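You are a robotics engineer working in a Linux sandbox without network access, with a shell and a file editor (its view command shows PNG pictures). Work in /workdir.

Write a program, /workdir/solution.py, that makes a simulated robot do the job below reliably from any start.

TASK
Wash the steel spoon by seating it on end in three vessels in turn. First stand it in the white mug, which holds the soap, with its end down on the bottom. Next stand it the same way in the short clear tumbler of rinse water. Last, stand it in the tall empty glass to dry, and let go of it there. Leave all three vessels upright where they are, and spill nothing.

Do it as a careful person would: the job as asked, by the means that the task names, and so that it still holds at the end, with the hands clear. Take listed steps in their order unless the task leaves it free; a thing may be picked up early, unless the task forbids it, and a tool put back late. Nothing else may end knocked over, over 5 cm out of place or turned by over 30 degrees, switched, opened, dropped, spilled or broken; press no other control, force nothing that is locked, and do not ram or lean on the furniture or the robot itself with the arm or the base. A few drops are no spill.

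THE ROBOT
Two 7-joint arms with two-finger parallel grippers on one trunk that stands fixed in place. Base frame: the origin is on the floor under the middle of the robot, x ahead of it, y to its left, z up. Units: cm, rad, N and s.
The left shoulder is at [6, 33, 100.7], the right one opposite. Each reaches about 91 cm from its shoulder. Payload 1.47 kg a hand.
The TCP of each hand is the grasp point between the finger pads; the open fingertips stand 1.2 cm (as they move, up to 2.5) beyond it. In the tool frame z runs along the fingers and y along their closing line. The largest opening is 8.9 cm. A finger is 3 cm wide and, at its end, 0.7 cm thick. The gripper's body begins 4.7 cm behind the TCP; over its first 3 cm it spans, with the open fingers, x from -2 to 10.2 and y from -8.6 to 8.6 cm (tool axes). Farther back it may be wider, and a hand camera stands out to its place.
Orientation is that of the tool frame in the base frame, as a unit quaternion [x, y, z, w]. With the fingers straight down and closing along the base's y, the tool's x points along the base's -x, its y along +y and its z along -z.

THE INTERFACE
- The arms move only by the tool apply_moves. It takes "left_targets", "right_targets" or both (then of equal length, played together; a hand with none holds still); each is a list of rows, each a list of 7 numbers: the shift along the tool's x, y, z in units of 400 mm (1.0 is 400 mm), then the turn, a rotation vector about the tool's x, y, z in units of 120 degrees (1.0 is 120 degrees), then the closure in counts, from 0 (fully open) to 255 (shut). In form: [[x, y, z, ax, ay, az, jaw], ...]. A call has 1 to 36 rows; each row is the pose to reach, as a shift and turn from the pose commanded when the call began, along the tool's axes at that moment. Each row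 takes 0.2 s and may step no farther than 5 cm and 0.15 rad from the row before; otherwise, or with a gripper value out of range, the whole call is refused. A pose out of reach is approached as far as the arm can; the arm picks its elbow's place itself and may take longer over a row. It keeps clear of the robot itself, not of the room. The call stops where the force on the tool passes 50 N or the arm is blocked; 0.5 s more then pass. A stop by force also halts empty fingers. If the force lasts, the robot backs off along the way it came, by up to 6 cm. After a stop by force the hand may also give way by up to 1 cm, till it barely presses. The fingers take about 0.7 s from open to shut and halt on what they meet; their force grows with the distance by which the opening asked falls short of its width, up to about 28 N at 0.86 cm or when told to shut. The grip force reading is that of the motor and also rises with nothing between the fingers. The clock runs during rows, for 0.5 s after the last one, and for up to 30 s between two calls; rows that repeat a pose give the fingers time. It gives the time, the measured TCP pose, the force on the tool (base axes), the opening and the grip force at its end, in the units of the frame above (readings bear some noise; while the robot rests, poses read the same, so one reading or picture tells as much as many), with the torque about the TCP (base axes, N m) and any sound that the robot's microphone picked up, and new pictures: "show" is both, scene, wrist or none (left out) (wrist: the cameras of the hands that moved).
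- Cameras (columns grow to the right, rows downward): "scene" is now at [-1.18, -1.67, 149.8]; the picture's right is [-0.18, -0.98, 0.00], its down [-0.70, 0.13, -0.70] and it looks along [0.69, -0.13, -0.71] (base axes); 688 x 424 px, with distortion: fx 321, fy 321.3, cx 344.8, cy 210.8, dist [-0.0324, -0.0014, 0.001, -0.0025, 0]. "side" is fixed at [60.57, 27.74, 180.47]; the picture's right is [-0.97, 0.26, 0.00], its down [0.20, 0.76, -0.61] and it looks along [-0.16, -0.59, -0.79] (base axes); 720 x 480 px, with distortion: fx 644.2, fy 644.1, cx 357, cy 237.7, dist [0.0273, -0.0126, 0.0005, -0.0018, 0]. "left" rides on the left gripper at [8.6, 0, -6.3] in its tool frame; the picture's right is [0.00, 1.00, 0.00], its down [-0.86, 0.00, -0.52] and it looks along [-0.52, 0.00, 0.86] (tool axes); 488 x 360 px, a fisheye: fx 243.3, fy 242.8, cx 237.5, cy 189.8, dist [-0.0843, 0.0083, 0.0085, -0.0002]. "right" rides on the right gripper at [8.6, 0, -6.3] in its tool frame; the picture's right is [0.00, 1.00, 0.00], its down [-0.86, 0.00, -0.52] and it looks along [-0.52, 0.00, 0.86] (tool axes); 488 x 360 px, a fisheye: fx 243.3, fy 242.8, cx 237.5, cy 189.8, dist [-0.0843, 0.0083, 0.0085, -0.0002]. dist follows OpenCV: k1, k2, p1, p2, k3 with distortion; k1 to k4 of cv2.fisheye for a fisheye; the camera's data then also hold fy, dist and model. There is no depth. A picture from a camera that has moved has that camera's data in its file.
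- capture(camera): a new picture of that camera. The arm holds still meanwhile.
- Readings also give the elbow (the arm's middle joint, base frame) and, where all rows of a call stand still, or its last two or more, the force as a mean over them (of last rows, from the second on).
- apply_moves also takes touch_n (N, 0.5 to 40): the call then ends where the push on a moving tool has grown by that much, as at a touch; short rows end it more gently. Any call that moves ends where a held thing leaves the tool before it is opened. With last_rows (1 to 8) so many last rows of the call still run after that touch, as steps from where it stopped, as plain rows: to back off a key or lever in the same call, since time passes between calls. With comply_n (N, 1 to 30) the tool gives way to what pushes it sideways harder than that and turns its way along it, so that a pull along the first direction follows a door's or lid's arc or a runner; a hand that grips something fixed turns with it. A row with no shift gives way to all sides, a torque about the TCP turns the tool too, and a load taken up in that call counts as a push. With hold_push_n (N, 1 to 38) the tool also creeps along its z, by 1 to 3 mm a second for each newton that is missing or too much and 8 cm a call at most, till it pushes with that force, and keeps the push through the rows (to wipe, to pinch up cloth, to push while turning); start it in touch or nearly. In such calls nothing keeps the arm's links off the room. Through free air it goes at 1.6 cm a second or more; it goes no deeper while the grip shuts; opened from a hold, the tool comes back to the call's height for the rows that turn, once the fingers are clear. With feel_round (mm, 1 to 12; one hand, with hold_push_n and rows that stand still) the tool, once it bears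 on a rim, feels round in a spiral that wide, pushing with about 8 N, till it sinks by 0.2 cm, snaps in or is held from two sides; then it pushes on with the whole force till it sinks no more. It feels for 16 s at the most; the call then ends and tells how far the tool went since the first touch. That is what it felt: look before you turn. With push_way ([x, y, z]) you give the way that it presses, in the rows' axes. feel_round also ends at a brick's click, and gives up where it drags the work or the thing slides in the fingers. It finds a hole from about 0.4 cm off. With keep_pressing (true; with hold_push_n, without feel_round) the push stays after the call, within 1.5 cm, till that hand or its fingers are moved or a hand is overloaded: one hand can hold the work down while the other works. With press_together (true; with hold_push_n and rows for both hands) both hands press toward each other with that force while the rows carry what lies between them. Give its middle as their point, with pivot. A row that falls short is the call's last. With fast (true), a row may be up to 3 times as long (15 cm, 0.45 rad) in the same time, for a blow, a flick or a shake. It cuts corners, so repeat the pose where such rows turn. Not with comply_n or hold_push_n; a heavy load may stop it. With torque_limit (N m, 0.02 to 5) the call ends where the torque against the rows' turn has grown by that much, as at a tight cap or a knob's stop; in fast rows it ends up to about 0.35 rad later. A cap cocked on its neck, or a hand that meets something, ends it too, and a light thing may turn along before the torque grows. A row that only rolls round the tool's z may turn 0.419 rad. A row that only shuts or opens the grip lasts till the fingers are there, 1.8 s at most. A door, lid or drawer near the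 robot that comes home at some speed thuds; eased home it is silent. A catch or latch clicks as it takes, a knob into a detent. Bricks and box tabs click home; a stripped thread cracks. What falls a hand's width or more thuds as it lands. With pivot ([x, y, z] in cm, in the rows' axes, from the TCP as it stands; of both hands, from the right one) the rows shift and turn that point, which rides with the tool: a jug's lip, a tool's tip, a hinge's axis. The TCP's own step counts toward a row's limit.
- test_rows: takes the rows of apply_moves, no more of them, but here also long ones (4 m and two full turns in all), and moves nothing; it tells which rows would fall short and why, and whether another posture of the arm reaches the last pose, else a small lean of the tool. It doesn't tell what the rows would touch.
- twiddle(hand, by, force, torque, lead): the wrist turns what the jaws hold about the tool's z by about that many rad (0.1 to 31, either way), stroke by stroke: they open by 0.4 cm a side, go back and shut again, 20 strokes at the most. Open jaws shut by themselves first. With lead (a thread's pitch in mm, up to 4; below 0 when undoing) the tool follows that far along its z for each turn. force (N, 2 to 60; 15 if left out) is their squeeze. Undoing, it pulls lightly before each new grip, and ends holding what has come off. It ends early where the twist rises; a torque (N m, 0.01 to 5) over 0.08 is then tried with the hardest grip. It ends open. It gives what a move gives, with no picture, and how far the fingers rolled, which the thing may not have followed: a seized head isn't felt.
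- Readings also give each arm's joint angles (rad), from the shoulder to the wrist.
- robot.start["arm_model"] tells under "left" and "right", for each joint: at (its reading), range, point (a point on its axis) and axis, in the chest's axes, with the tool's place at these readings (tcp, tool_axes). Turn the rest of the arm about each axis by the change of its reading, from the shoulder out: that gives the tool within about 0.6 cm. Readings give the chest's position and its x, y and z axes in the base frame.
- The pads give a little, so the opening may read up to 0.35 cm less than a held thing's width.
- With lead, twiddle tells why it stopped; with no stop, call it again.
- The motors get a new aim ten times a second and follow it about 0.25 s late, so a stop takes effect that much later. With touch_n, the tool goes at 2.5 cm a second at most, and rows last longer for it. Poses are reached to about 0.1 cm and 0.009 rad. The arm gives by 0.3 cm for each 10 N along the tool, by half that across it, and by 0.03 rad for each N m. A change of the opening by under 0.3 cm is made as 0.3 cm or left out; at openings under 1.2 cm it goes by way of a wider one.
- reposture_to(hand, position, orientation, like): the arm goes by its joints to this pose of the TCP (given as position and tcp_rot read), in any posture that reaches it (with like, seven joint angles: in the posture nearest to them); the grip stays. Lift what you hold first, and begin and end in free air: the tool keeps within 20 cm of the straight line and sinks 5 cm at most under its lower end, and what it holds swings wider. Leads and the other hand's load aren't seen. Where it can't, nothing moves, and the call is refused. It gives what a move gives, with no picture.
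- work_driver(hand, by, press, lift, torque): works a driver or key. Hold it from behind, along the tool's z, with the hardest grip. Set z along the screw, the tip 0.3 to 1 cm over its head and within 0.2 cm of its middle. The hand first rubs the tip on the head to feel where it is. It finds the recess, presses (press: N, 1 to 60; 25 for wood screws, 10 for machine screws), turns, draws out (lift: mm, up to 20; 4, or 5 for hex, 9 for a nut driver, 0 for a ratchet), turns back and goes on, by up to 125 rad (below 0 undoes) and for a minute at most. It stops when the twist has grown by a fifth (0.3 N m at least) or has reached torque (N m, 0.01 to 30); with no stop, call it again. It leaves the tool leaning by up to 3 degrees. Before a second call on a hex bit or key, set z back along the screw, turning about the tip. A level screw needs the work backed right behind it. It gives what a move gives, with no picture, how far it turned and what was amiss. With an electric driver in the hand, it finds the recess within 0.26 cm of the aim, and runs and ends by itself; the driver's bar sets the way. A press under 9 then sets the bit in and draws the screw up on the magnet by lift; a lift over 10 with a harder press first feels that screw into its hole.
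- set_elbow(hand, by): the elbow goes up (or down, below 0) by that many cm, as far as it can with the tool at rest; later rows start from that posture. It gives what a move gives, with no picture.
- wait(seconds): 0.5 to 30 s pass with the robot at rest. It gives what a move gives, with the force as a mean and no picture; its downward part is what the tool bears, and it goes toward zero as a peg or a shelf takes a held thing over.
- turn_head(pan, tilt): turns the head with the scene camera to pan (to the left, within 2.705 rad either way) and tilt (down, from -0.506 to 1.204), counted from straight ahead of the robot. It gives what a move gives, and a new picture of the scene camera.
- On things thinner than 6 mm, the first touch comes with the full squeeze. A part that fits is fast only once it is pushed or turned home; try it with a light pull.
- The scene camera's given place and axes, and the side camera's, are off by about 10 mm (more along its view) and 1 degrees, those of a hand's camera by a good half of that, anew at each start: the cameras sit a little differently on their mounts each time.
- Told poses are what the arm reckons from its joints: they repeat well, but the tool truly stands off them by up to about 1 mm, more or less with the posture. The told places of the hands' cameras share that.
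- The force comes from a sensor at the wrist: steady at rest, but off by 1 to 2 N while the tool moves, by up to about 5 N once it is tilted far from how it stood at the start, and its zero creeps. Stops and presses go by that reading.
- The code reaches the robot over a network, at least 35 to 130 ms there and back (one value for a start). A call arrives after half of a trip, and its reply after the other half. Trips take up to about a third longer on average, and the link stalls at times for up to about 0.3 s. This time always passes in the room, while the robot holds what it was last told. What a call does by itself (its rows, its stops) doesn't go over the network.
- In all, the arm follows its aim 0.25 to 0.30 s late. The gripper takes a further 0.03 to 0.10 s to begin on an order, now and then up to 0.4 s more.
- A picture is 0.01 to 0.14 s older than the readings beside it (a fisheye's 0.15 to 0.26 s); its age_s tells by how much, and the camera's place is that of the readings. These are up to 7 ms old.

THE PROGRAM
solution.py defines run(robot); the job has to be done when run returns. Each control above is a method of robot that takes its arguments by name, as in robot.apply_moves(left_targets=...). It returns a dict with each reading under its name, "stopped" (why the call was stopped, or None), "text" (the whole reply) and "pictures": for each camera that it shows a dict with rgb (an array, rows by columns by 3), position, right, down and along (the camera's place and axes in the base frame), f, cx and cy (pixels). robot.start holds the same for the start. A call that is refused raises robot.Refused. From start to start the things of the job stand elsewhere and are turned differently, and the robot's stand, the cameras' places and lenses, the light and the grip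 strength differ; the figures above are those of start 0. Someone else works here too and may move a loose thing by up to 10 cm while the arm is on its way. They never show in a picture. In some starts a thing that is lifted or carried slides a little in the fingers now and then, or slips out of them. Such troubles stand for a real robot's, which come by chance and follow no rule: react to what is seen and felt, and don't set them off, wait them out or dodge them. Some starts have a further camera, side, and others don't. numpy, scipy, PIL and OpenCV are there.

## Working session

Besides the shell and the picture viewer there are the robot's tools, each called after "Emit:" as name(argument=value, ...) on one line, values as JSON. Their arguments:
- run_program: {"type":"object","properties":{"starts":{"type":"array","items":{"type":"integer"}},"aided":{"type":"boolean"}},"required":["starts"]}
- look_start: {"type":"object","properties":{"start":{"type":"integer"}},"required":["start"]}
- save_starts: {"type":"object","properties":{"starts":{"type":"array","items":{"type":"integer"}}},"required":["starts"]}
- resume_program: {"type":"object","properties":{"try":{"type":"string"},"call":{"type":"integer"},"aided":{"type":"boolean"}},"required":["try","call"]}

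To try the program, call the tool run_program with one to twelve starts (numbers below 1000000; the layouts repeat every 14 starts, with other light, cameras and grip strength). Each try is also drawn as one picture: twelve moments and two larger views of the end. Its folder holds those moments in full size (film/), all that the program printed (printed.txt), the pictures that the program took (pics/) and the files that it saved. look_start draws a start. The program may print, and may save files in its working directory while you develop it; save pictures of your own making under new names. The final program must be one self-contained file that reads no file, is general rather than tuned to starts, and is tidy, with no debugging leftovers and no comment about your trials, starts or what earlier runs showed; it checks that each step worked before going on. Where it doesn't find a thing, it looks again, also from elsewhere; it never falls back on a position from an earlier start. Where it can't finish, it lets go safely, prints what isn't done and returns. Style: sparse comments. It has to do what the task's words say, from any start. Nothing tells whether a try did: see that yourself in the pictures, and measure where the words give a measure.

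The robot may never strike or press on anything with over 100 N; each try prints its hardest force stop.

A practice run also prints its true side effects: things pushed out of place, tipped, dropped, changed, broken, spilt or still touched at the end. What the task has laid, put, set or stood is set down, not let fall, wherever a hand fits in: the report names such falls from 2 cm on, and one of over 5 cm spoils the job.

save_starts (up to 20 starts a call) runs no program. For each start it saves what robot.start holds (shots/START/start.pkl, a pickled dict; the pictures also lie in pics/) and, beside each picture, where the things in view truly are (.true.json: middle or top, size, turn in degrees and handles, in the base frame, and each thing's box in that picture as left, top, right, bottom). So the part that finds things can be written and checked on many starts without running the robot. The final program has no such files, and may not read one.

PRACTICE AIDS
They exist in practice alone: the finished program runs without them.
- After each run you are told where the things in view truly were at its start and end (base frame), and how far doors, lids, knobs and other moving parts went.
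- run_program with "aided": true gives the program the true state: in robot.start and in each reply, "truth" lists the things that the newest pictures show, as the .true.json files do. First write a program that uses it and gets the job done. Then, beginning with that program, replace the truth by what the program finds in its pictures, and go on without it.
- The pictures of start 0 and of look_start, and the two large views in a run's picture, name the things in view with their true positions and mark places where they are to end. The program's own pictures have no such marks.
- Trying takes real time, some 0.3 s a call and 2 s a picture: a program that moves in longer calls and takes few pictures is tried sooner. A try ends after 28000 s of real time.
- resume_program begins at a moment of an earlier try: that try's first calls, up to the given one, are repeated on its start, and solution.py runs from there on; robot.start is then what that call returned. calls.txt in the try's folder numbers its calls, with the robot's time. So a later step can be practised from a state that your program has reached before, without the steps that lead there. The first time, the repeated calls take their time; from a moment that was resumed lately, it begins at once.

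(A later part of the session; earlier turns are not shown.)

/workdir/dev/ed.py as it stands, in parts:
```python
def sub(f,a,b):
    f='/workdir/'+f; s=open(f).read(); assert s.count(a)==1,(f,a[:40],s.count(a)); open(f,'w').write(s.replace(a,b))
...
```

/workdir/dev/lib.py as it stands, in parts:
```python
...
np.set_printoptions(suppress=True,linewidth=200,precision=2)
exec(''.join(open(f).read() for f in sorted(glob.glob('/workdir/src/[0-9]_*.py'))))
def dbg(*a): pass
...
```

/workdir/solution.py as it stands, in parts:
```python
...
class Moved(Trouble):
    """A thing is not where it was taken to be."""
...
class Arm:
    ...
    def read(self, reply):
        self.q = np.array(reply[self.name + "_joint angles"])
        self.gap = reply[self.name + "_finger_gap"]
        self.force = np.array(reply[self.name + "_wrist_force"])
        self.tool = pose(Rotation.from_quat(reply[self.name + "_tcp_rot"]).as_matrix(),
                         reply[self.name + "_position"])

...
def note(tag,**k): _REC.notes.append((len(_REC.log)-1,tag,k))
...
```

```bash
cd /workdir; cat src/4_job.py
```

```text
# ---------------------------------------------------------------- the job

# Where each hand's camera stands and what it looks at, from the counter's corner.
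SURVEY = {
    "left": [((6, 30, 36), (16, 22, 0)), ((26, 32, 29), (25, 22, 0)),
             ((10, 17, 31), (14, 14, 0)), ((14, 46, 32), (20, 38, 0))],
    "right": [((6, 20, 34), (16, 20, 0)), ((25, 16, 29), (26, 17, 0)), ((15, 32, 28), (20, 30, 0))],
}
LOOKOUT = {"left": ((4, 54, 32), (18, 20, 6)), "right": ((-6, 12, 32), (18, 22, 6))}
OWN_SIDE = {"left": (22, 37, 0), "right": (18, 15, 0)}


class Robot:
    """Checked moves and pictures."""

    def __init__(self, robot):
        self.robot = robot
        self.rng = np.random.default_rng(0)
        self.arms = {name: Arm(name, robot.start) for name in ("left", "right")}
        self.errors = np.zeros((len(CAMERAS), 13))
        self.room = None
        self.last_held = None
        self.setbacks = 0

    def other(self, arm):
        return self.arms["left" if arm.name == "right" else "right"]

    def call(self, control, **arguments):
        reply = getattr(self.robot, control)(**arguments)
        for arm in self.arms.values():
            arm.read(reply)
            if arm.spoon is not None:
                self.last_held = along_spoon(arm.tool @ arm.spoon, 14.0)
        stopped = reply["stopped"] or "".join(line for line in reply["text"].splitlines() if "leant on" in line)
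        if stopped or control == "reposture_to" or "hold_push_n" in arguments or "out of reach" in reply["text"]:
            for arm in self.arms.values():
                if arguments.get("hand") == arm.name or arm.name + "_targets" in arguments:
                    arm.aim = arm.tool
        if "left the tool" in stopped:
            for arm in self.arms.values():
                arm.spoon = None
            raise Moved("the spoon slipped out")
        return stopped

    def view(self, name, picture):
        return View(name, picture, self.arms, self.errors)

    def look(self, *names):
        return [self.view(name, self.robot.capture(camera=name)["pictures"][name]) for name in names]

    def go(self, arm, goal):
        """Take the arm to a posture round everything that is known, planning anew if it strays."""
        for _ in range(3):
            for q in arm.strides(self.room.route(arm, goal, self.other(arm), self.rng)):
                before = arm.q
                stopped = self.reposture(arm, q)
                if stopped:
                    self.reposture(arm, before)
                    raise Moved(f"something is in the way of the {arm.name} arm ({stopped})")
                if np.abs(arm.q - q).max() > 0.4:
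                    break
            if np.allclose(q, goal):
                return
        raise NoWay(f"the {arm.name} arm does not keep to its way")

    def reposture(self, arm, q):
        tool = arm.frames(q)[7]
        try:
            return self.call("reposture_to", hand=arm.name, position=tool[:3, 3].tolist(), like=q.tolist(),
                             orientation=Rotation.from_matrix(tool[:3, :3]).as_quat().tolist())
        except self.robot.Refused:
            return self.follow(arm, arm.frames(np.linspace(arm.q, q, 25)[1:])[7], touch_n=8)

    def follow(self, arm, tools, **options):
        """Move the tool through a row of poses. Gives the reason of a stop."""
        moves = inv(arm.aim) @ tools
        spins = Rotation.from_matrix(moves[:, :3, :3]).as_rotvec() / np.radians(120)
        rows = [row + [arm.jaw] for row in np.hstack([moves[:, :3, 3] / 40, spins]).tolist()]
        arm.aim = tools[-1]
        return self.call("apply_moves", **{arm.name + "_targets": rows + rows[-1:]}, **options)

    def slide(self, arm, tool, step=1.5, **options):
        change = inv(arm.aim) @ tool
        six = np.concatenate([change[:3, 3], Rotation.from_matrix(change[:3, :3]).as_rotvec()])
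        count = int(np.clip(np.ceil(max(norm(six[:3]) / step, norm(six[3:]) / 0.08)), 1, 35))
        return self.follow(arm, arm.aim @ nudge(np.linspace(0, six, count + 1)[1:]), **options)

    def shift(self, arm, by, **options):
        return self.slide(arm, pose(at=by) @ arm.aim, **options)

    def sidestep(self, arm, shifts):
        """Make the first of some straight moves that the arm has room for."""
        q, reached = arm.shifted(np.tile(arm.q, (len(shifts), 1)), np.array(shifts))
        room = np.where(reached, self.room.clearance(arm, q, arm.gap, arm.spoon, self.other(arm)), -np.inf)
        if room.max() > 0:
            self.shift(arm, shifts[np.argmax(np.minimum(room, 1.0))])

    def rise(self, arm):
        centres, radii = arm.balls(arm.q, arm.gap, arm.spoon)
        lack = COUNTER + 21 - (centres[:, 2] - radii)[LINK_COUNT:].min()
        if lack > 0:
            self.sidestep(arm, [share * lack * Z for share in (1, 0.75, 0.5, 0.25)])

    def grip(self, arm, *gaps):
        jaws = [int(np.clip(round(255 * (1 - gap / OPEN)), 0, 255)) for gap in gaps]
        arm.jaw = jaws[-1]
        self.call("apply_moves", **{arm.name + "_targets": [[0] * 6 + [jaw] for jaw in jaws + jaws[-1:]]})

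    def aim_camera(self, arm, eyes, penalty, target, avoid=None):
        """Bring a hand's camera to the best of some places, looking at the target."""
        roll = turn(2, self.rng.uniform(0, 2 * np.pi, len(eyes)))
        tools = pose(axes(target - eyes, X + Y) @ roll, eyes) @ inv(SIGHT)
        q, index, cost = self.room.options(arm, tools, arm.gap, other=self.other(arm))
        if len(q) == 0:
            raise NoWay(f"no place for the {arm.name} camera")
        room = self.room.clearance(arm, q, arm.gap, other=self.other(arm))
        if avoid is not None:
            centres, radii = arm.padded(q)
            cost += crowding(np.min([ball_distance(centres[:, i], *avoid) - r for i, r in enumerate(radii)], 0) - 5)
        cost += penalty[index] + 0.3 * np.maximum(4 - room, 0)
        self.go(arm, q[np.argmin(cost + 0.3 * norm(q - arm.q, axis=1))])
        self.call("wait", seconds=0.5)

    def watch(self, arm, station, avoid=None):
        eye, target = (self.room.point(*at) for at in station)
        eye[:2] += self.rng.normal(size=2) * min(2 * self.setbacks, 5)
        offsets = self.rng.normal(size=(500, 3)) * np.linspace(0.5, 9, 500)[:, None]
        self.aim_camera(arm, eye + offsets, 0.15 * norm(offsets, axis=1), target, avoid)

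    def observe(self, arm, target, facing, avoid):
        """Look down at the target past the other arm, as nearly along `facing` as can be."""
        bearing, rise, reach = self.rng.uniform((0, 0.2, 24), (2 * np.pi, 1.1, 56), (5000, 3)).T
        rays = turn(2, bearing) @ turn(1, -rise) @ X
        eyes = target + rays * reach[:, None]
        blocked = np.maximum(5 - ball_distance(np.linspace(target, eyes, 8)[1:], *avoid).min(0), 0)
        penalty = 0.08 * np.abs(reach - 30) + 4 * (1 - np.abs(rays @ facing)) + 3 * np.abs(rise - 0.55) + blocked
        free = np.nonzero((place(inv(self.room.corner), eyes)[:, 1] > 4) & (norm(eyes - arm.shoulder, axis=1) < 78))[0]
        best = free[np.argsort(penalty[free])[:900 * (1 + self.setbacks)]]
        self.aim_camera(arm, eyes[best], penalty[best], target, avoid)

    def find_room(self):
        views = [self.view(name, picture) for name, picture in self.robot.start["pictures"].items()
                 if name != "side"]
        for pan in (-0.3, 0.3, -0.8, None):
            corner, plain = find_corner(views, pose(at=(50, -30, COUNTER)), 40, np.linspace(-0.3, 0.3, 13), 0.5)
            if plain > 0.25:
                break
            if pan is None:
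                raise Trouble("the counter was not found")
            self.call("turn_head", pan=pan, tilt=0.7)
            views += self.look("scene")
        self.room = Room(corner)
        ray = self.room.point(18, 22, 8) - self.robot.start["pictures"]["scene"]["position"]
        self.call("turn_head", pan=float(np.arctan2(ray[1], ray[0])), tilt=float(np.arctan2(-ray[2], norm(ray[:2]))))
```

```bash
cd /workdir; head -250 src/5_wash.py
```

```text
class Washer(Robot):
    """The steps of the job."""

    def __init__(self, robot):
        super().__init__(robot)
        self.todo = list(VESSELS)
        self.lying = None
        self.standing = None

    @property
    def holder(self):
        return next((arm for arm in self.arms.values() if arm.spoon is not None), None)

    # looking

    def survey(self):
        """Look over the counter with the free hands, and find what stands and lies on it."""
        room, views = self.room, []
        for arm in sorted(self.arms.values(), key=lambda arm: arm.tool[2, 3]):
            for station in SURVEY[arm.name] + [LOOKOUT[arm.name]] if arm.spoon is None else ():
                with suppress(NoWay):
                    self.watch(arm, station)
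                    views += self.look(arm.name)
        views += self.look("scene")
        note("survey", count=len(views))
        if not room.clutter:
            calibrate(views, self.errors, room.corner)
            room.corner, _ = find_corner(views[:-1], room.corner, 5, np.linspace(-0.08, 0.08, 17), 0.25)
            room.clutter = find_clutter(views, room.corner)
        room.vessels = find_vessels(views, room.corner)
        dbg("room", room.corner[:2, 3], room.corner[1, 0], *room.vessels.values())
        if self.holder is None:
            self.find_spoon(views)
        room.surveyed = True

    def find_spoon(self, views):
        """Look on the counter, then in the vessel near which it was last held. A loose spoon is washed anew."""
        self.lying, plain = find_lying(views, self.room, self.rng)
        dbg("spoon", plain, along_spoon(self.lying, 9.45), self.lying[:3, 0], self.lying[2, 2])
        self.standing = name = None
        if plain < 0.3 and self.last_held is not None:
            name, at = min(self.room.vessels.items(), key=lambda item: norm(item[1] - self.last_held[:2]))
            spoon, plain = find_standing(views, at, VESSELS[name], self.rng)
            dbg("in vessel", name, plain, along_spoon(spoon, 9.45), spoon[:3, 0])
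            self.standing = name, spoon
        if plain < (0.23 if self.standing else 0.3):
            raise Trouble("the spoon was not found")
        self.todo = [] if self.todo == [name] else list(VESSELS)

    def lose_track(self):
        for arm in self.arms.values() if self.room.surveyed else ():
            self.rise(arm)
        self.room.surveyed = False

    def spoon_still_there(self):
        before = self.lying
        self.lying, plain = fit_lying(self.look(*CAMERAS), before, self.rng, 3)
        dbg("still there", plain, apart(before, self.lying))
        note("lying", old=before)
        return plain > 0.25 and apart(before, self.lying) < 1.2

    def find_rim(self, name, views, near):
        at, plain = fit_ring(views, near, VESSELS[name].rim, VESSELS[name].height, 1.5)
        dbg("rim", plain, at - near)
        return at if plain > 0.3 else None

    def see_held(self, arm):
        """Measure the spoon in the hand, from pictures on both sides of a small move."""
        spoon, home = arm.tool @ arm.spoon, arm.aim
        sight = along_spoon(spoon, 9.0) - (self.other(arm).tool @ HAND_CAMERA)[:3, 3]
        across = 3.5 * unit(np.cross(sight, spoon[:3, 0]))
        self.sidestep(arm, [Z + across, Z - across, 3 * Z + across, 3 * Z - across, 2 * Z])
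        aside, firsts = arm.tool, self.look(*CAMERAS)
        self.slide(arm, home)
        seconds, shots = self.look(*CAMERAS), []
        self.check_hold(arm)
        for first, second in zip(firsts, seconds):
            edges = (first.edges, second.edges) if first.name == arm.name else (changes(first, second),) * 2
            shots += zip((first, second), edges, (aside, arm.tool))
        fits = [fit_held(shots, arm.spoon, self.rng, width, quarters * np.pi / 2)
                for width, quarters in ((1, 0), (2.5, 0), (1.5, 1), (1.5, 2), (1.5, 3))]
        dbg("rolls", np.array([fit[1] for fit in fits]))
        held, plain = max(fits, key=lambda fit: fit[1])
        note("held", arm=arm.name, spoon=arm.spoon, fit=held)
        dbg("held", plain, apart(held, arm.spoon), place(inv(held), 0.8 * Z[None])[0], arm.gap)
        if plain < 0.27:
            raise Trouble("the spoon was not seen in the hand")
        before, arm.spoon = arm.spoon, held
        if apart(before, held) > 2.5 or before[:3, 2] @ held[:3, 2] < 0.85:
            raise Trouble("the spoon has shifted in the fingers")
        return firsts + seconds

    def check_glass(self, arm, befores):
        """Take the hand away, and compare the glass with how the other cameras saw it empty."""
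        near, watcher = self.room.vessels[LAST], self.other(arm)
        sight = np.linspace((watcher.tool @ HAND_CAMERA)[:3, 3], (*near, COUNTER + 12), 8)
        with suppress(NoWay):
            self.watch(arm, LOOKOUT[arm.name], (sight, np.full(len(sight), 3)))
        views, befores = self.look("scene", watcher.name), {view.name: view for view in befores}
        bowl = np.array([*near, COUNTER + VESSELS[LAST].floor + 2.2])
        empty = min(likeness(befores[view.name], view, bowl, 1.7) for view in views) > 0.75
        dbg("standing", np.array([likeness(befores[view.name], view, bowl, 1.7) for view in views]))
        if empty or self.find_rim(LAST, views, near) is None:
            raise Moved(f"the spoon is not seen standing in the {LAST}")

    # choosing

    def dip_options(self, arm, name, grip, other=None):
        """The best spoon pose in a vessel, the posture above it and the cost."""
        vessel = VESSELS[name]
        spoons, lean = stood(self.room.vessels[name], vessel)
        gap = RELEASE_GAP if name == LAST else 0.5
        q, index, cost = self.room.options(arm, spoons @ grip, gap, Z * hover(vessel), other=other)
        if len(q) == 0:
            return None, None, np.inf
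        best = np.argmin(cost + lean[index])
        return spoons[index[best]], q[best], cost[best] + lean[index[best]]

    def dipping_grips(self):
        """The grips on the handle's end with which each arm serves all vessels, and their costs."""
        grips = {name: [] for name in self.arms}
        for arm, slant, camera in product(self.arms.values(), (20, 30, 40, 50), (-1, 1)):
            pair = [flat_grip(2.2, np.radians(slant), side, camera) for side in (-1, 1)]
            cost = max(self.dip_options(arm, name, pair[0])[2] for name in self.todo)
            cost += 0.15 * max(0, *(abs(self.room.vessels[name][1] - arm.shoulder[1]) - 55 for name in self.todo))
            if np.isfinite(cost):
                grips[arm.name] += [(grip, cost + 0.015 * (50 - slant) + 1.0 * (camera < 0)) for grip in pair]
        if not any(grips.values()):
            raise Trouble("neither arm reaches all vessels")
        return grips

    @staticmethod
    def onward_cost(held, grips):
        return min([cost + crowding(grip_room(held, grip)) for grip, cost in grips], default=np.inf)

    def pick_plan(self, lying, grips):
        """The cost of the best grip on a lying spoon, its arm, its tool pose and the posture above it."""
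        picks = list(product((7.5, 8.5, 9.5, 10.5), np.radians([-32, -22, -11, 0, 11, 22, 32]), (-1, 1)))
        tools = level(lying) @ np.array([edge_grip(*pick) for pick in picks])
        held = inv(lying) @ tools
        plans = [(np.inf, None, None, None)]
        for arm in self.arms.values():
            q, index, cost = self.room.options(arm, tools, PICKING_GAP, STANDOFF * Z)
            least, which = cheapest(index, cost, len(tools))
            for i in np.nonzero(np.isfinite(least))[0]:
                onward = self.onward_cost(held[i], grips[self.other(arm).name])
                if onward > 5:
                    onward = min(onward, 5 + 3 * (not grips[arm.name]) + self.onward_cost(held[i], BETWEEN_GRIPS))
                total = least[i] + onward + 0.4 * abs(picks[i][0] - 10) + 5 * picks[i][1] ** 2
                plans.append((total, arm, tools[i], q[which[i]]))
        return min(plans, key=lambda plan: plan[0])

    def pull_plan(self, grips):
        """How a fingertip in the bowl, or on the handle's end, can draw the spoon to a freer place."""
        yaw, lean, roll = self.rng.uniform(0, (2 * np.pi, 0.95, 2 * np.pi), (2000, 3)).T
        rots, s = turn(2, yaw) @ turn(1, np.pi - lean) @ turn(2, roll), np.resize([15.6, 15.6, 2.0], len(yaw))
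        tips = FINGERTIP * Z - np.clip(rots[:, 2] / 0.3, -1, 1) * (1.5, 0.7, 0)
        tools = pose(rots, place(self.lying, spoon_point(s)) - np.einsum("nij,nj->ni", rots, tips))
        ready = []
        for arm in self.arms.values():
            q, index, cost = self.room.options(arm, tools, 0, -STANDOFF * rots[..., 2])
            cost += ((s < 10) * (5 + 4 * np.abs(rots[:, 2, 1])))[index]
            best = np.argsort(cost)[:300]
            ready.append((arm, q[best], index[best], cost[best]))
        plans = [(np.inf, None, None, None, None)]
        for length, bearing in product((4, 7, 11, 15), np.arange(12) * np.pi / 6):
            pull, hands = length * turn(2, bearing) @ X, []
            leeway = [self.room.leeway(pose(at=share * pull) @ self.lying).min() for share in np.linspace(0, 1, 7)]
            for arm, q, index, cost in ready if min(leeway[1:]) > min(leeway[0] - 0.3, 0.5) else ():
                down = STANDOFF * rots[index, :, 2]
                for shift in (down + pull / 3, down + 2 * pull / 3, down + pull, pull) if len(q) else ():
                    there, reached = arm.shifted(q, shift)
                    cost = cost + crowding(np.where(reached, self.room.clearance(arm, there, 0), -1)) / 4
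                hands += [(cost[k], arm, tools[index[k]], q[k], pull) for k in np.argsort(cost)[:1] if cost[k] < 25]
            if hands:
                cost, *hand = min(hands, key=lambda plan: plan[0])
                pulled = pose(at=pull) @ self.lying
                cost += min(self.pick_plan(pulled, grips)[0], 30 - self.room.leeway(pulled).mean())
                plans.append((cost + 0.1 * length, *hand))
        return min(plans, key=lambda plan: plan[0])

    def meeting(self, giver, grips, effort):
        """A grip for the other hand, and postures in which both meet above the counter."""
        taker, count = self.other(giver), 1500
        grips = [(grip, cost + crowding(grip_room(inv(giver.spoon), grip))) for grip, cost in grips]
        grips = sorted((g for g in grips if g[1] < 50), key=lambda g: g[1])[:4 * effort]
        middle = self.rng.uniform((9, 10, 9), (28, 36, 26), (count, 3))
        rots = Rotation.random(count, self.rng).as_matrix()
        spoons = pose(rots, place(self.room.corner, middle) - rots @ spoon_point(10.0))
        tools = spoons @ inv(giver.spoon)
        q, index, cost = self.room.options(giver, tools, PASSING_GAP, spoon=giver.spoon)
        least, which = cheapest(index, cost, count)
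        to_vessel = norm(place(self.room.corner, middle)[:, None, :2] - list(self.room.vessels.values()), axis=2)
        least += 0.06 * middle[:, 2] + 0.1 * np.maximum(11 - to_vessel.min(1), 0)
        least += 0.08 * np.maximum(16 - middle[:, 0], 0) + 0.4 * tools[:, 2, 2]
        top = np.argsort(least)[:min(150 * effort, np.isfinite(least).sum())]
        plans = []
        for grip, extra in grips if len(top) else []:
            reach = spoons[top] @ grip
            q_taker, index, cost = self.room.options(taker, reach, PASSING_GAP, -STANDOFF * reach[:, :3, 2])
            cost += least[top][index] + extra
            plans += [(cost[k], grip, q[which[top[index[k]]]], q_taker[k]) for k in np.argsort(cost)[:150]]
        if not plans:
            return None
        cost, grip, q_giver, q_taker = (np.array(column) for column in zip(*plans))
        gone, leaves = giver.shifted(q_giver, -STANDOFF * giver.frames(q_giver)[7][:, :3, 2])
        near, _ = taker.shifted(q_taker, STANDOFF * taker.frames(q_taker)[7][:, :3, 2])
        room = self.room.clearance(giver, gone, PASSING_GAP)
        for first, second in ((q_giver, q_taker), (q_giver, near), (gone, near)):
            room = np.minimum(room, arm_room(giver.balls(first, PASSING_GAP), taker.balls(second, PASSING_GAP)))
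        cost += crowding(np.where(leaves, room, -1))
        best = np.argmin(cost)
        dbg("meeting", cost[best], place(inv(self.room.corner) @ giver.frames(q_giver[best])[7] @ giver.spoon, spoon_point(np.array([0, 18.9]))).ravel())
        return (grip[best], q_giver[best], q_taker[best]) if cost[best] < 50 else None

    # doing

    def check_hold(self, arm):
        if arm.gap < 0.06:
            arm.spoon = None
            raise Moved("the fingers are empty")

    def approach(self, arm, q, gap):
        self.make_way(self.other(arm), arm, q)
        self.grip(arm, gap)
        self.go(arm, q)

    def touch_down(self, arm, tool, back):
        """Come down on a tool pose until something is felt. Gives the height above it."""
        self.slide(arm, pose(at=back) @ tool)
        if not self.slide(arm, pose(at=0.8 * Z) @ tool, step=0.5, touch_n=4):
            self.slide(arm, pose(at=-0.9 * Z) @ tool, step=0.08, touch_n=2.5)
        dbg("touched", arm.tool[2, 3] - tool[2, 3])
        return arm.tool[2, 3] - tool[2, 3]

    def pull_clear(self, grips):
        cost, arm, tool, q, pull = self.pull_plan(grips)
        if cost > 50:
            raise Moved("no hand can get at the spoon")
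        dbg("pull", cost, arm.name, pull, tool[:3, 2])
        self.approach(arm, q, 0.3)
        if not self.spoon_still_there():
            raise Moved("the spoon is no longer where it lay")
        back = -STANDOFF * tool[:3, 2]
        if self.touch_down(arm, tool, back) < 1.0:
            press = {"hold_push_n": 5, "push_way": (-arm.aim[2, :3]).tolist()}
            self.follow(arm, pose(at=np.outer(np.linspace(-0.3, 1, 35).clip(0), pull)) @ arm.aim, **press)
        self.shift(arm, Z, step=0.3)
        self.shift(arm, back - Z, step=0.6)
        self.lose_track()
```

```bash
cd /workdir; tail -n +251 src/5_wash.py; cat dev/rec.py
```

```text
    def pick_up(self):
        grips = self.dipping_grips()
        cost, arm, tool, q = self.pick_plan(self.lying, grips)
        if cost > 12:
            return self.pull_clear(grips)
        dbg("picker", cost, arm.name, (inv(self.lying) @ tool)[:3, 2:].T.ravel())
        self.approach(arm, q, PICKING_GAP)
        grip = inv(level(self.lying)) @ tool
        if not self.spoon_still_there():
            raise Moved("the spoon is no longer where it lay")
        tool = level(self.lying) @ grip
        if self.touch_down(arm, tool, STANDOFF * Z) < 0.4 and self.spoon_still_there():
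            self.shift(arm, 0.06 * Z)
            self.grip(arm, 0)
            if 0.2 < arm.gap < 1.8:
                arm.spoon = inv(arm.tool) @ self.lying
            else:
                self.grip(arm, PICKING_GAP)
        dbg("gap", arm.gap)
        self.slide(arm, pose(at=STANDOFF * Z) @ tool, step=0.6)
        if arm.spoon is None:
            raise Moved("the fingers did not get the spoon")
        self.check_hold(arm)

    def pinch(self, arm, tool, touch_n):
        """Come up to a tool pose along the fingers and shut them, or back off if they find nothing."""
        self.slide(arm, tool @ pose(at=-5 * Z))
        if not self.slide(arm, tool, step=0.5, touch_n=touch_n):
            self.grip(arm, 1.5, 0)
        dbg("taken", arm.gap, self.other(arm).gap, arm.force, (inv(tool) @ arm.tool)[:3, 3])
        if not 0.06 < arm.gap < 1.8:
            self.grip(arm, PASSING_GAP)
            self.shift(arm, -STANDOFF * arm.tool[:3, 2])
            raise Moved(f"the {arm.name} hand missed the spoon")

    def take_out(self, name, spoon):
        """Lift the spoon out of a vessel. It may roll a little as the fingers shut."""
        plans = [(np.inf, None, None, None, None)]
        spoons = spoon @ SPOON_AXIS @ pose(turn(0, np.array([0, -0.3, 0.3, -0.6, 0.6]))) @ inv(SPOON_AXIS)
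        lift = hover(VESSELS[name]) * Z
        for hand, grips in self.dipping_grips().items():
            arm = self.arms[hand]
            for grip, extra in grips + END_GRIPS:
                tools = spoons @ grip
                q, index, cost = self.room.options(arm, tools, PASSING_GAP, -STANDOFF * tools[:, :3, 2])
                lifted, reached = arm.shifted(q, STANDOFF * tools[index, :3, 2] + lift)
                cost += extra + 0.4 * index + crowding(np.where(reached, self.room.clearance(arm, lifted, 0), -1))
                plans += [(cost[k], arm, grip, tools[index[k]], q[k]) for k in np.argsort(cost)[:1]]
        cost, arm, grip, tool, q = min(plans, key=lambda plan: plan[0])
        if cost > 50:
            raise Moved(f"no hand can get at the spoon in the {name}")
        dbg("take out", cost, arm.name, tool[:3, 2])
        self.room.clutter.append((*along_spoon(spoon, 3.0)[:2], 2.5, 0, 20))
        try:
            self.approach(arm, q, PASSING_GAP)
        finally:
            self.room.clutter.pop()
        if self.find_rim(name, self.look(*CAMERAS), self.room.vessels[name]) is None:
            raise Moved(f"the {name} is no longer where it stood")
        self.pinch(arm, tool, 2)
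        arm.spoon = inv(grip)
        self.shift(arm, lift, step=0.5)
        self.check_hold(arm)

    def hand_over(self, giver, grip, q_giver, q_taker):
        taker = self.other(giver)
        self.grip(taker, PASSING_GAP)
        self.make_way(taker, giver, q_giver)
        self.go(giver, q_giver)
        self.go(taker, q_taker)
        self.see_held(giver)
        if grip_room(inv(giver.spoon), grip) < -0.3:
            raise Trouble("the spoon has shifted in the fingers")
        self.pinch(taker, giver.tool @ giver.spoon @ grip, 4)
        taker.spoon, giver.spoon = inv(taker.tool) @ giver.tool @ giver.spoon, None
        self.grip(giver, PASSING_GAP - 0.8)
        self.shift(giver, -STANDOFF * giver.tool[:3, 2], step=1.0)
        self.check_hold(taker)

    def regrip(self):
        """Pass the spoon on: to a grip for dipping if there is one, else to a grip in between."""
        giver, grips = self.holder, self.dipping_grips()
        between = [(grip, cost + min(self.onward_cost(grip, grips[giver.name]), 20)) for grip, cost in BETWEEN_GRIPS]
        for choice, effort in product((grips[self.other(giver).name], between), (1, 4)):
            plan = self.meeting(giver, choice, effort)
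            if plan:
                return self.hand_over(giver, *plan)
        raise Trouble("the hands cannot meet")

    def make_way(self, arm, mover, goal):
        """Send an arm to where it watches the counter, if it is near the other's goal."""
        centres, radii = arm.balls(arm.q, arm.gap)
        if (ball_distance(centres, *mover.balls(goal, mover.gap, mover.spoon)) - radii).min() < 7:
            self.watch(arm, LOOKOUT[arm.name], mover.padded(goal))

    def stand_aside(self, arm):
        """Hold the spoon upright over the arm's own side of the counter, to let the other arm by."""
        spoons, _ = stood(self.room.point(*OWN_SIDE[arm.name])[:2], VESSELS[LAST])
        tools = pose(at=hover(VESSELS[LAST]) * Z) @ spoons @ inv(arm.spoon)
        q, _, cost = self.room.options(arm, tools, arm.gap, spoon=arm.spoon, other=self.other(arm))
        if len(q):
            self.go(arm, q[np.argmin(cost)])

    def dip(self, name):
        """Lower the spoon into a vessel until its tip bears on the bottom."""
        arm, vessel = self.holder, VESSELS[name]
        spoon, q, _ = self.dip_options(arm, name, inv(arm.spoon))
        dbg("dip", name, _, arm.name, q)
        way = (q, arm.shifted(q[None], -hover(vessel) * Z)[0][0])
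        swept = [np.concatenate(part) for part in zip(*(arm.padded(posture) for posture in way))]
        self.observe(self.other(arm), along_spoon(spoon, 14.0) + hover(vessel) * Z, spoon[:3, 2], swept)
        self.go(arm, q)
        views = self.see_held(arm)
        at = self.find_rim(name, views, self.room.vessels[name])
        if at is None:
            raise Moved(f"the {name} is no longer where it stood")
        tool = pose(at=(*(at - self.room.vessels[name]), 0)) @ spoon @ inv(arm.spoon)
        self.room.vessels[name] = at
        above = pose(at=hover(vessel) * Z) @ tool
        self.slide(arm, above)
        touched = (self.slide(arm, pose(at=1.5 * Z) @ tool, step=0.45, touch_n=2.0)
                   or self.slide(arm, pose(at=-1.5 * Z) @ tool, step=0.12, touch_n=1.5))
        dbg("bottom", arm.tool[2, 3] - tool[2, 3], touched[:20], arm.force)
        seated = touched and -0.7 < arm.tool[2, 3] - tool[2, 3] < 0.7
        if seated:
            self.call("wait", seconds=2.0)
            self.check_hold(arm)
            seated = self.find_rim(name, self.look(*CAMERAS), at) is not None
            note("bottom", arm=arm.name, spoon=arm.spoon)
        if seated and name == LAST:
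            self.let_go(arm)
            self.check_glass(arm, views)
        else:
            self.slide(arm, above, step=1.0)
        if not seated:
            raise Trouble(f"the spoon did not come to stand on the bottom of the {name}")
        self.todo.remove(name)

    def let_go(self, arm):
        arm.spoon = None
        self.grip(arm, *np.linspace(0.8, RELEASE_GAP, 8))
        self.shift(arm, 4 * Z - 3 * arm.tool[:3, 2], step=0.5)
        self.sidestep(arm, [6 * Z, 3 * Z])
        self.lose_track()

    def put_down(self, arm):
        """Set the spoon on a free part of the counter, as flat as the grip allows."""
        x, y, yaw, dip, roll = self.rng.uniform((12, 10, 0, 0, 0), (34, 38, 2 * np.pi, 0.7, 2 * np.pi), (3000, 5)).T
        rots = turn(2, yaw) @ turn(1, dip) @ turn(0, roll)
        spots = place(self.room.corner, np.column_stack([x, y, np.full_like(x, 3.5)]))
        tools = pose(rots, spots - rots @ spoon_point(16.5)) @ inv(arm.spoon)
        q, index, cost = self.room.options(arm, tools, RELEASE_GAP, spoon=arm.spoon)
        if len(q) == 0:
            raise NoWay("no place to put the spoon down")
        cost += (10 * dip + 1 - np.cos(roll) + 2 * tools[:, 2, 2] + self.room.exposure(tools[:, :3, 3]))[index]
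        self.make_way(self.other(arm), arm, q[np.argmin(cost)])
        self.go(arm, q[np.argmin(cost)])
        self.shift(arm, -8 * Z, step=0.25, touch_n=2.0)
        self.let_go(arm)

    def fit_to_dip(self, arm):
        """Whether the pads hold the handle's end, and enough of it for the ways still to go."""
        s = np.arange(0, SPOON_LENGTH, 0.1)
        x, _, z = place(arm.spoon, spoon_point(s)).T
        pinched = s[(np.abs(x) < 1.5) & (z > -2) & (z < FINGERTIP)]
        return (0.1 * len(pinched) > 0.6 + 0.7 * len(self.todo) and pinched[0] < 2.5
                and self.dip_options(arm, self.todo[0], inv(arm.spoon))[0] is not None)

    def advance(self):
        arm = self.holder
        if not self.room.surveyed:
            self.survey()
        elif arm is None and self.standing:
            self.take_out(*self.standing)
        elif arm is None:
            self.pick_up()
        elif self.setbacks >= 4:
            self.put_down(arm)
        elif self.fit_to_dip(arm):
            self.dip(self.todo[0])
        else:
            self.regrip()

    def wash(self):
        for _ in range(36):
            if not self.todo or self.setbacks > 5:
                break
            try:
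                self.advance()
                self.setbacks = 0
            except (Trouble, self.robot.Refused) as trouble:
                print(f"Setback: {trouble}.")
                self.setbacks += 1
                with suppress(Trouble):
                    if isinstance(trouble, Moved):
                        self.lose_track()
                    elif isinstance(trouble, NoWay) and self.holder:
                        self.stand_aside(self.holder)

    def withdraw(self):
        """Free the hands and take them clear."""
        for _ in range(3):
            if self.holder:
                with suppress(Trouble):
                    self.put_down(self.holder)
        self.lose_track()
        for arm in self.arms.values():
            with suppress(Trouble):
                self.watch(arm, LOOKOUT[arm.name])


def run(robot):
    washer = Washer(robot)
    try:
        washer.find_room()
        washer.wash()
        washer.withdraw()
    except (Trouble, robot.Refused) as trouble:
        print(f"Stopped: {trouble}.")
    for name in washer.todo:
        print(f"Not done: standing the spoon in the {name}.")


import pickle as _pk, time as _time, traceback as _tb
class _Rec:
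    def __init__(s,r):
        s.r=r; s.start=r.start; s.Refused=r.Refused; s.log=[('start',{},r.start)]; s.truth={t['name']:t for t in r.start.get('truth',[])}
    def __getattr__(s,n):
        def f(**k):
            try: r=getattr(s.r,n)(**k)
            except s.r.Refused as e:
                print('REFUSED',len(s.log),n,str(e)[:300]); raise
            s.log.append((n,k,r)); s.truth.update({t['name']:t for t in r.get('truth',[])})
            if n=='reposture_to':
                d=np.array(r[k['hand']+'_joint angles'])-k['like']
                if np.abs(d).max()>.25: print('  posture off',len(s.log)-1,d.round(2),np.round(k['like'],2))
            odd=[l for l in r['text'].split('\n') if not l.startswith(('left_','right_','chest','head','time','taken','stops so far')) and 'joints allow' not in l and 'as much as was asked' not in l]
            if odd: print('  !',len(s.log)-1,n,r.get('time'),odd)
            return r
        return f
_run=run
_REC=None
def dbg(*a):
    print('[%d]'%(len(_REC.log)-1),*[np.round(x,2) if isinstance(x,(np.ndarray,float,np.floating)) else x for x in a])
def note(tag,**k): _REC.notes.append((len(_REC.log)-1,tag,k))
def run(robot):
    global _REC
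    np.set_printoptions(suppress=True,linewidth=200)
    _REC=r=_Rec(robot); r.notes=[]; t=_time.time(); c=_time.process_time()
    import io,contextlib
    buf=io.StringIO()
    try:
        with contextlib.redirect_stdout(buf): _run(r)
    finally:
        _pk.dump((r.log,r.notes),open('log.pkl','wb')); open('out.txt','w').write(buf.getvalue())
        print('\n'.join(l[:200] for l in buf.getvalue().split('\n') if l and not l.startswith('['))[-900:]); print('real %.0f cpu %.0f'%(_time.time()-t,_time.process_time()-c))
```

```bash
cd /workdir; ls runs/019_start53; ls runs/019_start53/pics | tail -30; tail -45 runs/019_start53/calls.txt | cut -c1-220; cat runs/019_start53/printed.txt | tail; ls dev
```

```text
calls.txt
film
film.png
log.pkl
out.txt
pics
printed.txt
solution.py
159_right.json
159_right.png
165_scene.json
165_scene.png
166_left.json
166_left.png
167_right.json
167_right.png
181_scene.json
181_scene.png
182_left.json
182_left.png
183_right.json
183_right.png
185_scene.json
185_scene.png
186_left.json
186_left.png
187_right.json
187_right.png
193_scene.json
193_scene.png
194_left.json
194_left.png
195_right.json
195_right.png
208_scene.json
208_scene.png
209_left.json
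209_left.png
146 204.8 s reposture_to
147 205.8 s reposture_to
148 206.9 s wait
149 208.6 s reposture_to
150 209.8 s reposture_to
151 211.0 s reposture_to
152 212.3 s reposture_to
153 213.3 s reposture_to
154 214.5 s reposture_to
155 216.5 s reposture_to
156 218.7 s apply_moves
157 218.7 s capture
158 218.8 s capture
159 218.9 s capture
160 220.4 s apply_moves
161 220.4 s capture
162 220.6 s capture
163 220.6 s capture
164 225.1 s apply_moves
165 232.7 s apply_moves
166 236.2 s apply_moves
167 238.8 s wait
168 238.9 s capture
169 239.0 s capture
170 239.1 s capture
171 241.5 s apply_moves
172 244.7 s apply_moves
173 246.6 s apply_moves
174 248.3 s reposture_to
175 249.4 s reposture_to
176 250.5 s reposture_to
177 251.6 s reposture_to
178 252.7 s reposture_to
179 253.8 s reposture_to
180 254.9 s reposture_to
181 256.0 s wait
182 256.1 s capture
183 256.2 s capture
184 258.3 s reposture_to
185 259.7 s reposture_to
186 261.1 s reposture_to
187 262.5 s reposture_to
188 263.5 s wait
189 264.8 s reposture_to
190 265.9 s wait

real 893 cpu 45
a.out
aided.py
b.out
base.py
build.sh
cal_006_start10.pkl
cal_006_start3.pkl
cal_006_start9.pkl
cal_007_start0.pkl
cal_007_start1.pkl
cal_007_start11.pkl
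cal_007_start12.pkl
cal_007_start13.pkl
cal_007_start17.pkl
cal_007_start2.pkl
cal_007_start4.pkl
cal_007_start5.pkl
cal_007_start6.pkl
cal_007_start7.pkl
cal_007_start8.pkl
cal_008_start20.pkl
cal_008_start21.pkl
cal_008_start22.pkl
cal_008_start23.pkl
cal_008_start24.pkl
cal_008_start25.pkl
cal_008_start26.pkl
cal_008_start27.pkl
cal_015_start6.pkl
cal_017_start28.pkl
cal_017_start29.pkl
cal_017_start30.pkl
cal_017_start31.pkl
cal_017_start32.pkl
cal_017_start33.pkl
cal_017_start34.pkl
cal_017_start35.pkl
cal_017_start36.pkl
cal_017_start37.pkl
cal_017_start38.pkl
cal_017_start39.pkl
cal_019_start43.pkl
cal_019_start44.pkl
carve.pkl
common.py
dry.py
e1.py
e10.py
e11.py
e12.py
e13.py
e14.py
e15.py
e16.py
e17.py
e18.py
e19.py
e2.py
e20.py
e21.py
e22.py
e23.py
e24.py
e25.py
e26.py
e27.py
e28.py
e29.py
e3.py
e30.py
e31.py
e32.py
e33.py
e34.py
e35.py
e36.py
e37.py
e38.py
e39.py
e4.py
e40.py
e41.py
e42.py
e43.out
e43.py
e44.py
e45.py
e46.py
e47.py
e48.py
e49.py
e5.py
e50.py
e51.py
e52.py
e53.py
e54.py
e55.out
e55.py
e56.py
e57.py
e58.py
e59.py
e6.py
e60.py
e7.py
e8.py
e9.py
ed.py
feas.py
feas2.py
feas3.py
force1.py
force2.py
force3.py
force4.py
held.pkl
l41.pkl
lib.py
m0.png
m1.png
m2.png
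mk.py
ov.py
ov2.py
p1.py
p2.py
p3.py
p4.py
p40.py
p41.py
p42.py
p43.py
p44.py
p45.py
p46.py
p47.py
p48.py
p49.py
p5.py
p50.py
p51.py
p52.py
p53.py
p54.py
p6.py
post.pkl
pre.txt
probe.py
rec.py
rep.pkl
replay.py
replay2.py
rows.pkl
shape.py
show.py
slim.pkl
slim.py
sol_008.py
sol_017.py
```

```bash
cd /workdir/dev; cat > p55.py <<'EOF'
from ed import *
sub('src/4_job.py','''        if "left the tool" in stopped:
            for arm in self.arms.values():
                arm.spoon = None
            raise Moved("the spoon slipped out")
''','''        if "left the tool" in stopped and self.holder:
            self.holder.spoon = None
            raise Moved("the spoon slipped out")
''')
sub('src/5_wash.py','''    @property
    def holder(self):
        return next((arm for arm in self.arms.values() if arm.spoon is not None), None)

''','')
sub('src/4_job.py','''    def other(self, arm):
''','''    @property
    def holder(self):
        return next((arm for arm in self.arms.values() if arm.spoon is not None), None)

    def other(self, arm):
''')
sub('src/5_wash.py','''        self.todo.remove(name)
''','''        self.todo.remove(name)
        print(f"Done: standing the spoon in the {name}.")
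''')
sub('src/5_wash.py','''                with suppress(Trouble):
                    if isinstance(trouble, Moved):''','''                with suppress(Trouble, self.robot.Refused):
                    if isinstance(trouble, Moved):''')
EOF
python3 p55.py
cat > final.py <<'EOF'
import re,glob,ast,builtins
s=''.join(open(f).read() for f in sorted(glob.glob('/workdir/src/[0-9]_*.py')))
s=re.sub(r'(?m)^ *(dbg|note)\(.*\)\n','',s).rstrip()+'\n'
s=re.sub(r'\n{4,}','\n\n\n',s)
assert 'dbg' not in s and 'note(' not in s and 'truth' not in s
t=ast.parse(s)
for i,l in enumerate(s.split('\n'),1):
    if len(l)>120 or l!=l.rstrip(): print('LINE',i,len(l))
# unused names
words=re.findall(r'[A-Za-z_]\w*',s)
from collections import Counter
c=Counter(words)
for n in ast.walk(t):
    if isinstance(n,(ast.FunctionDef,ast.ClassDef)) and c[n.name]<2 and n.name!='run': print('unused def',n.name)
    if isinstance(n,(ast.Import,ast.ImportFrom)):
        for a in n.names:
            if c[a.asname or a.name]<2: print('unused import',a.name)
for n in t.body:
    if isinstance(n,ast.Assign):
        for x in ast.walk(n.targets[0]):
            if isinstance(x,ast.Name) and c[x.id]<2: print('unused const',x.id)
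glob_names={x.id for n in t.body if isinstance(n,ast.Assign) for x in ast.walk(n.targets[0]) if isinstance(x,ast.Name)}|{n.name for n in t.body if isinstance(n,(ast.FunctionDef,ast.ClassDef))}|{a.asname or a.name for n in t.body if isinstance(n,(ast.Import,ast.ImportFrom)) for a in n.names}|set(dir(builtins))
fs=[n for n in t.body if isinstance(n,ast.FunctionDef)]+[m for n in t.body if isinstance(n,ast.ClassDef) for m in n.body if isinstance(m,ast.FunctionDef)]
for f in fs:
    st={x.id for x in ast.walk(f) if isinstance(x,ast.Name) and isinstance(x.ctx,ast.Store)}|{x.arg for x in ast.walk(f) if isinstance(x,ast.arg)}|{x.name for x in ast.walk(f) if isinstance(x,(ast.FunctionDef,ast.ExceptHandler)) and x.name and x is not f}
    ld={x.id for x in ast.walk(f) if isinstance(x,ast.Name) and isinstance(x.ctx,ast.Load)}
    if st-ld-{'_','self'}: print('unused local',f.name,st-ld-{'_','self'})
    if ld-st-glob_names: print('undefined',f.name,ld-st-glob_names)
open('/workdir/solution.py','w').write(s)
print(len(s.split('\n')),'lines;',sum(l.strip().startswith('#') for l in s.split('\n')),'comments')
EOF
python3 final.py; grep -n '#' ../solution.py; python3 -c "
import sys; sys.path.insert(0,'/workdir'); import solution"; rm -rf /workdir/__pycache__
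```

```text
1543 lines; 15 comments
33:# Other things, as upright cylinders: radius, foot and top.
38:# A pan has two loop handles. Their arms run from the root to the knee; three cylinders cover each.
43:# The spoon as it lies, from the handle's end to the bowl's tip: half width, edge and keel height.
52:# The fitted kitchen as boxes, from the front right corner of the counter's top.
141:# ---------------------------------------------------------------- arms and room
147:# Spheres round the links of the right arm. The left arm is its mirror image.
456:# ---------------------------------------------------------------- grips, as tool poses in the spoon's frame
508:# ---------------------------------------------------------------- pictures
522:        # How a likely error of the mount (six columns) or of a joint (seven) moves the camera.
679:# ---------------------------------------------------------------- outlines
936:# ---------------------------------------------------------------- the job
938:# Where each hand's camera stands and what it looks at, from the counter's corner.
1104:    # looking
1185:    # choosing
1294:    # doing
```

```bash
cd /workdir; grep -c "dbg\|note(\|truth\|pickle" solution.py; tail -22 solution.py; ls runs | tail -3; cp solution.py dev/sol_021.py
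```

```text
0
    def withdraw(self):
        """Free the hands and take them clear."""
        for _ in range(3):
            if self.holder:
                with suppress(Trouble):
                    self.put_down(self.holder)
        self.lose_track()
        for arm in self.arms.values():
            with suppress(Trouble):
                self.watch(arm, LOOKOUT[arm.name])


def run(robot):
    washer = Washer(robot)
    try:
        washer.find_room()
        washer.wash()
        washer.withdraw()
    except (Trouble, robot.Refused) as trouble:
        print(f"Stopped: {trouble}.")
    for name in washer.todo:
        print(f"Not done: standing the spoon in the {name}.")
020_start38
020_start43
020_start44
```

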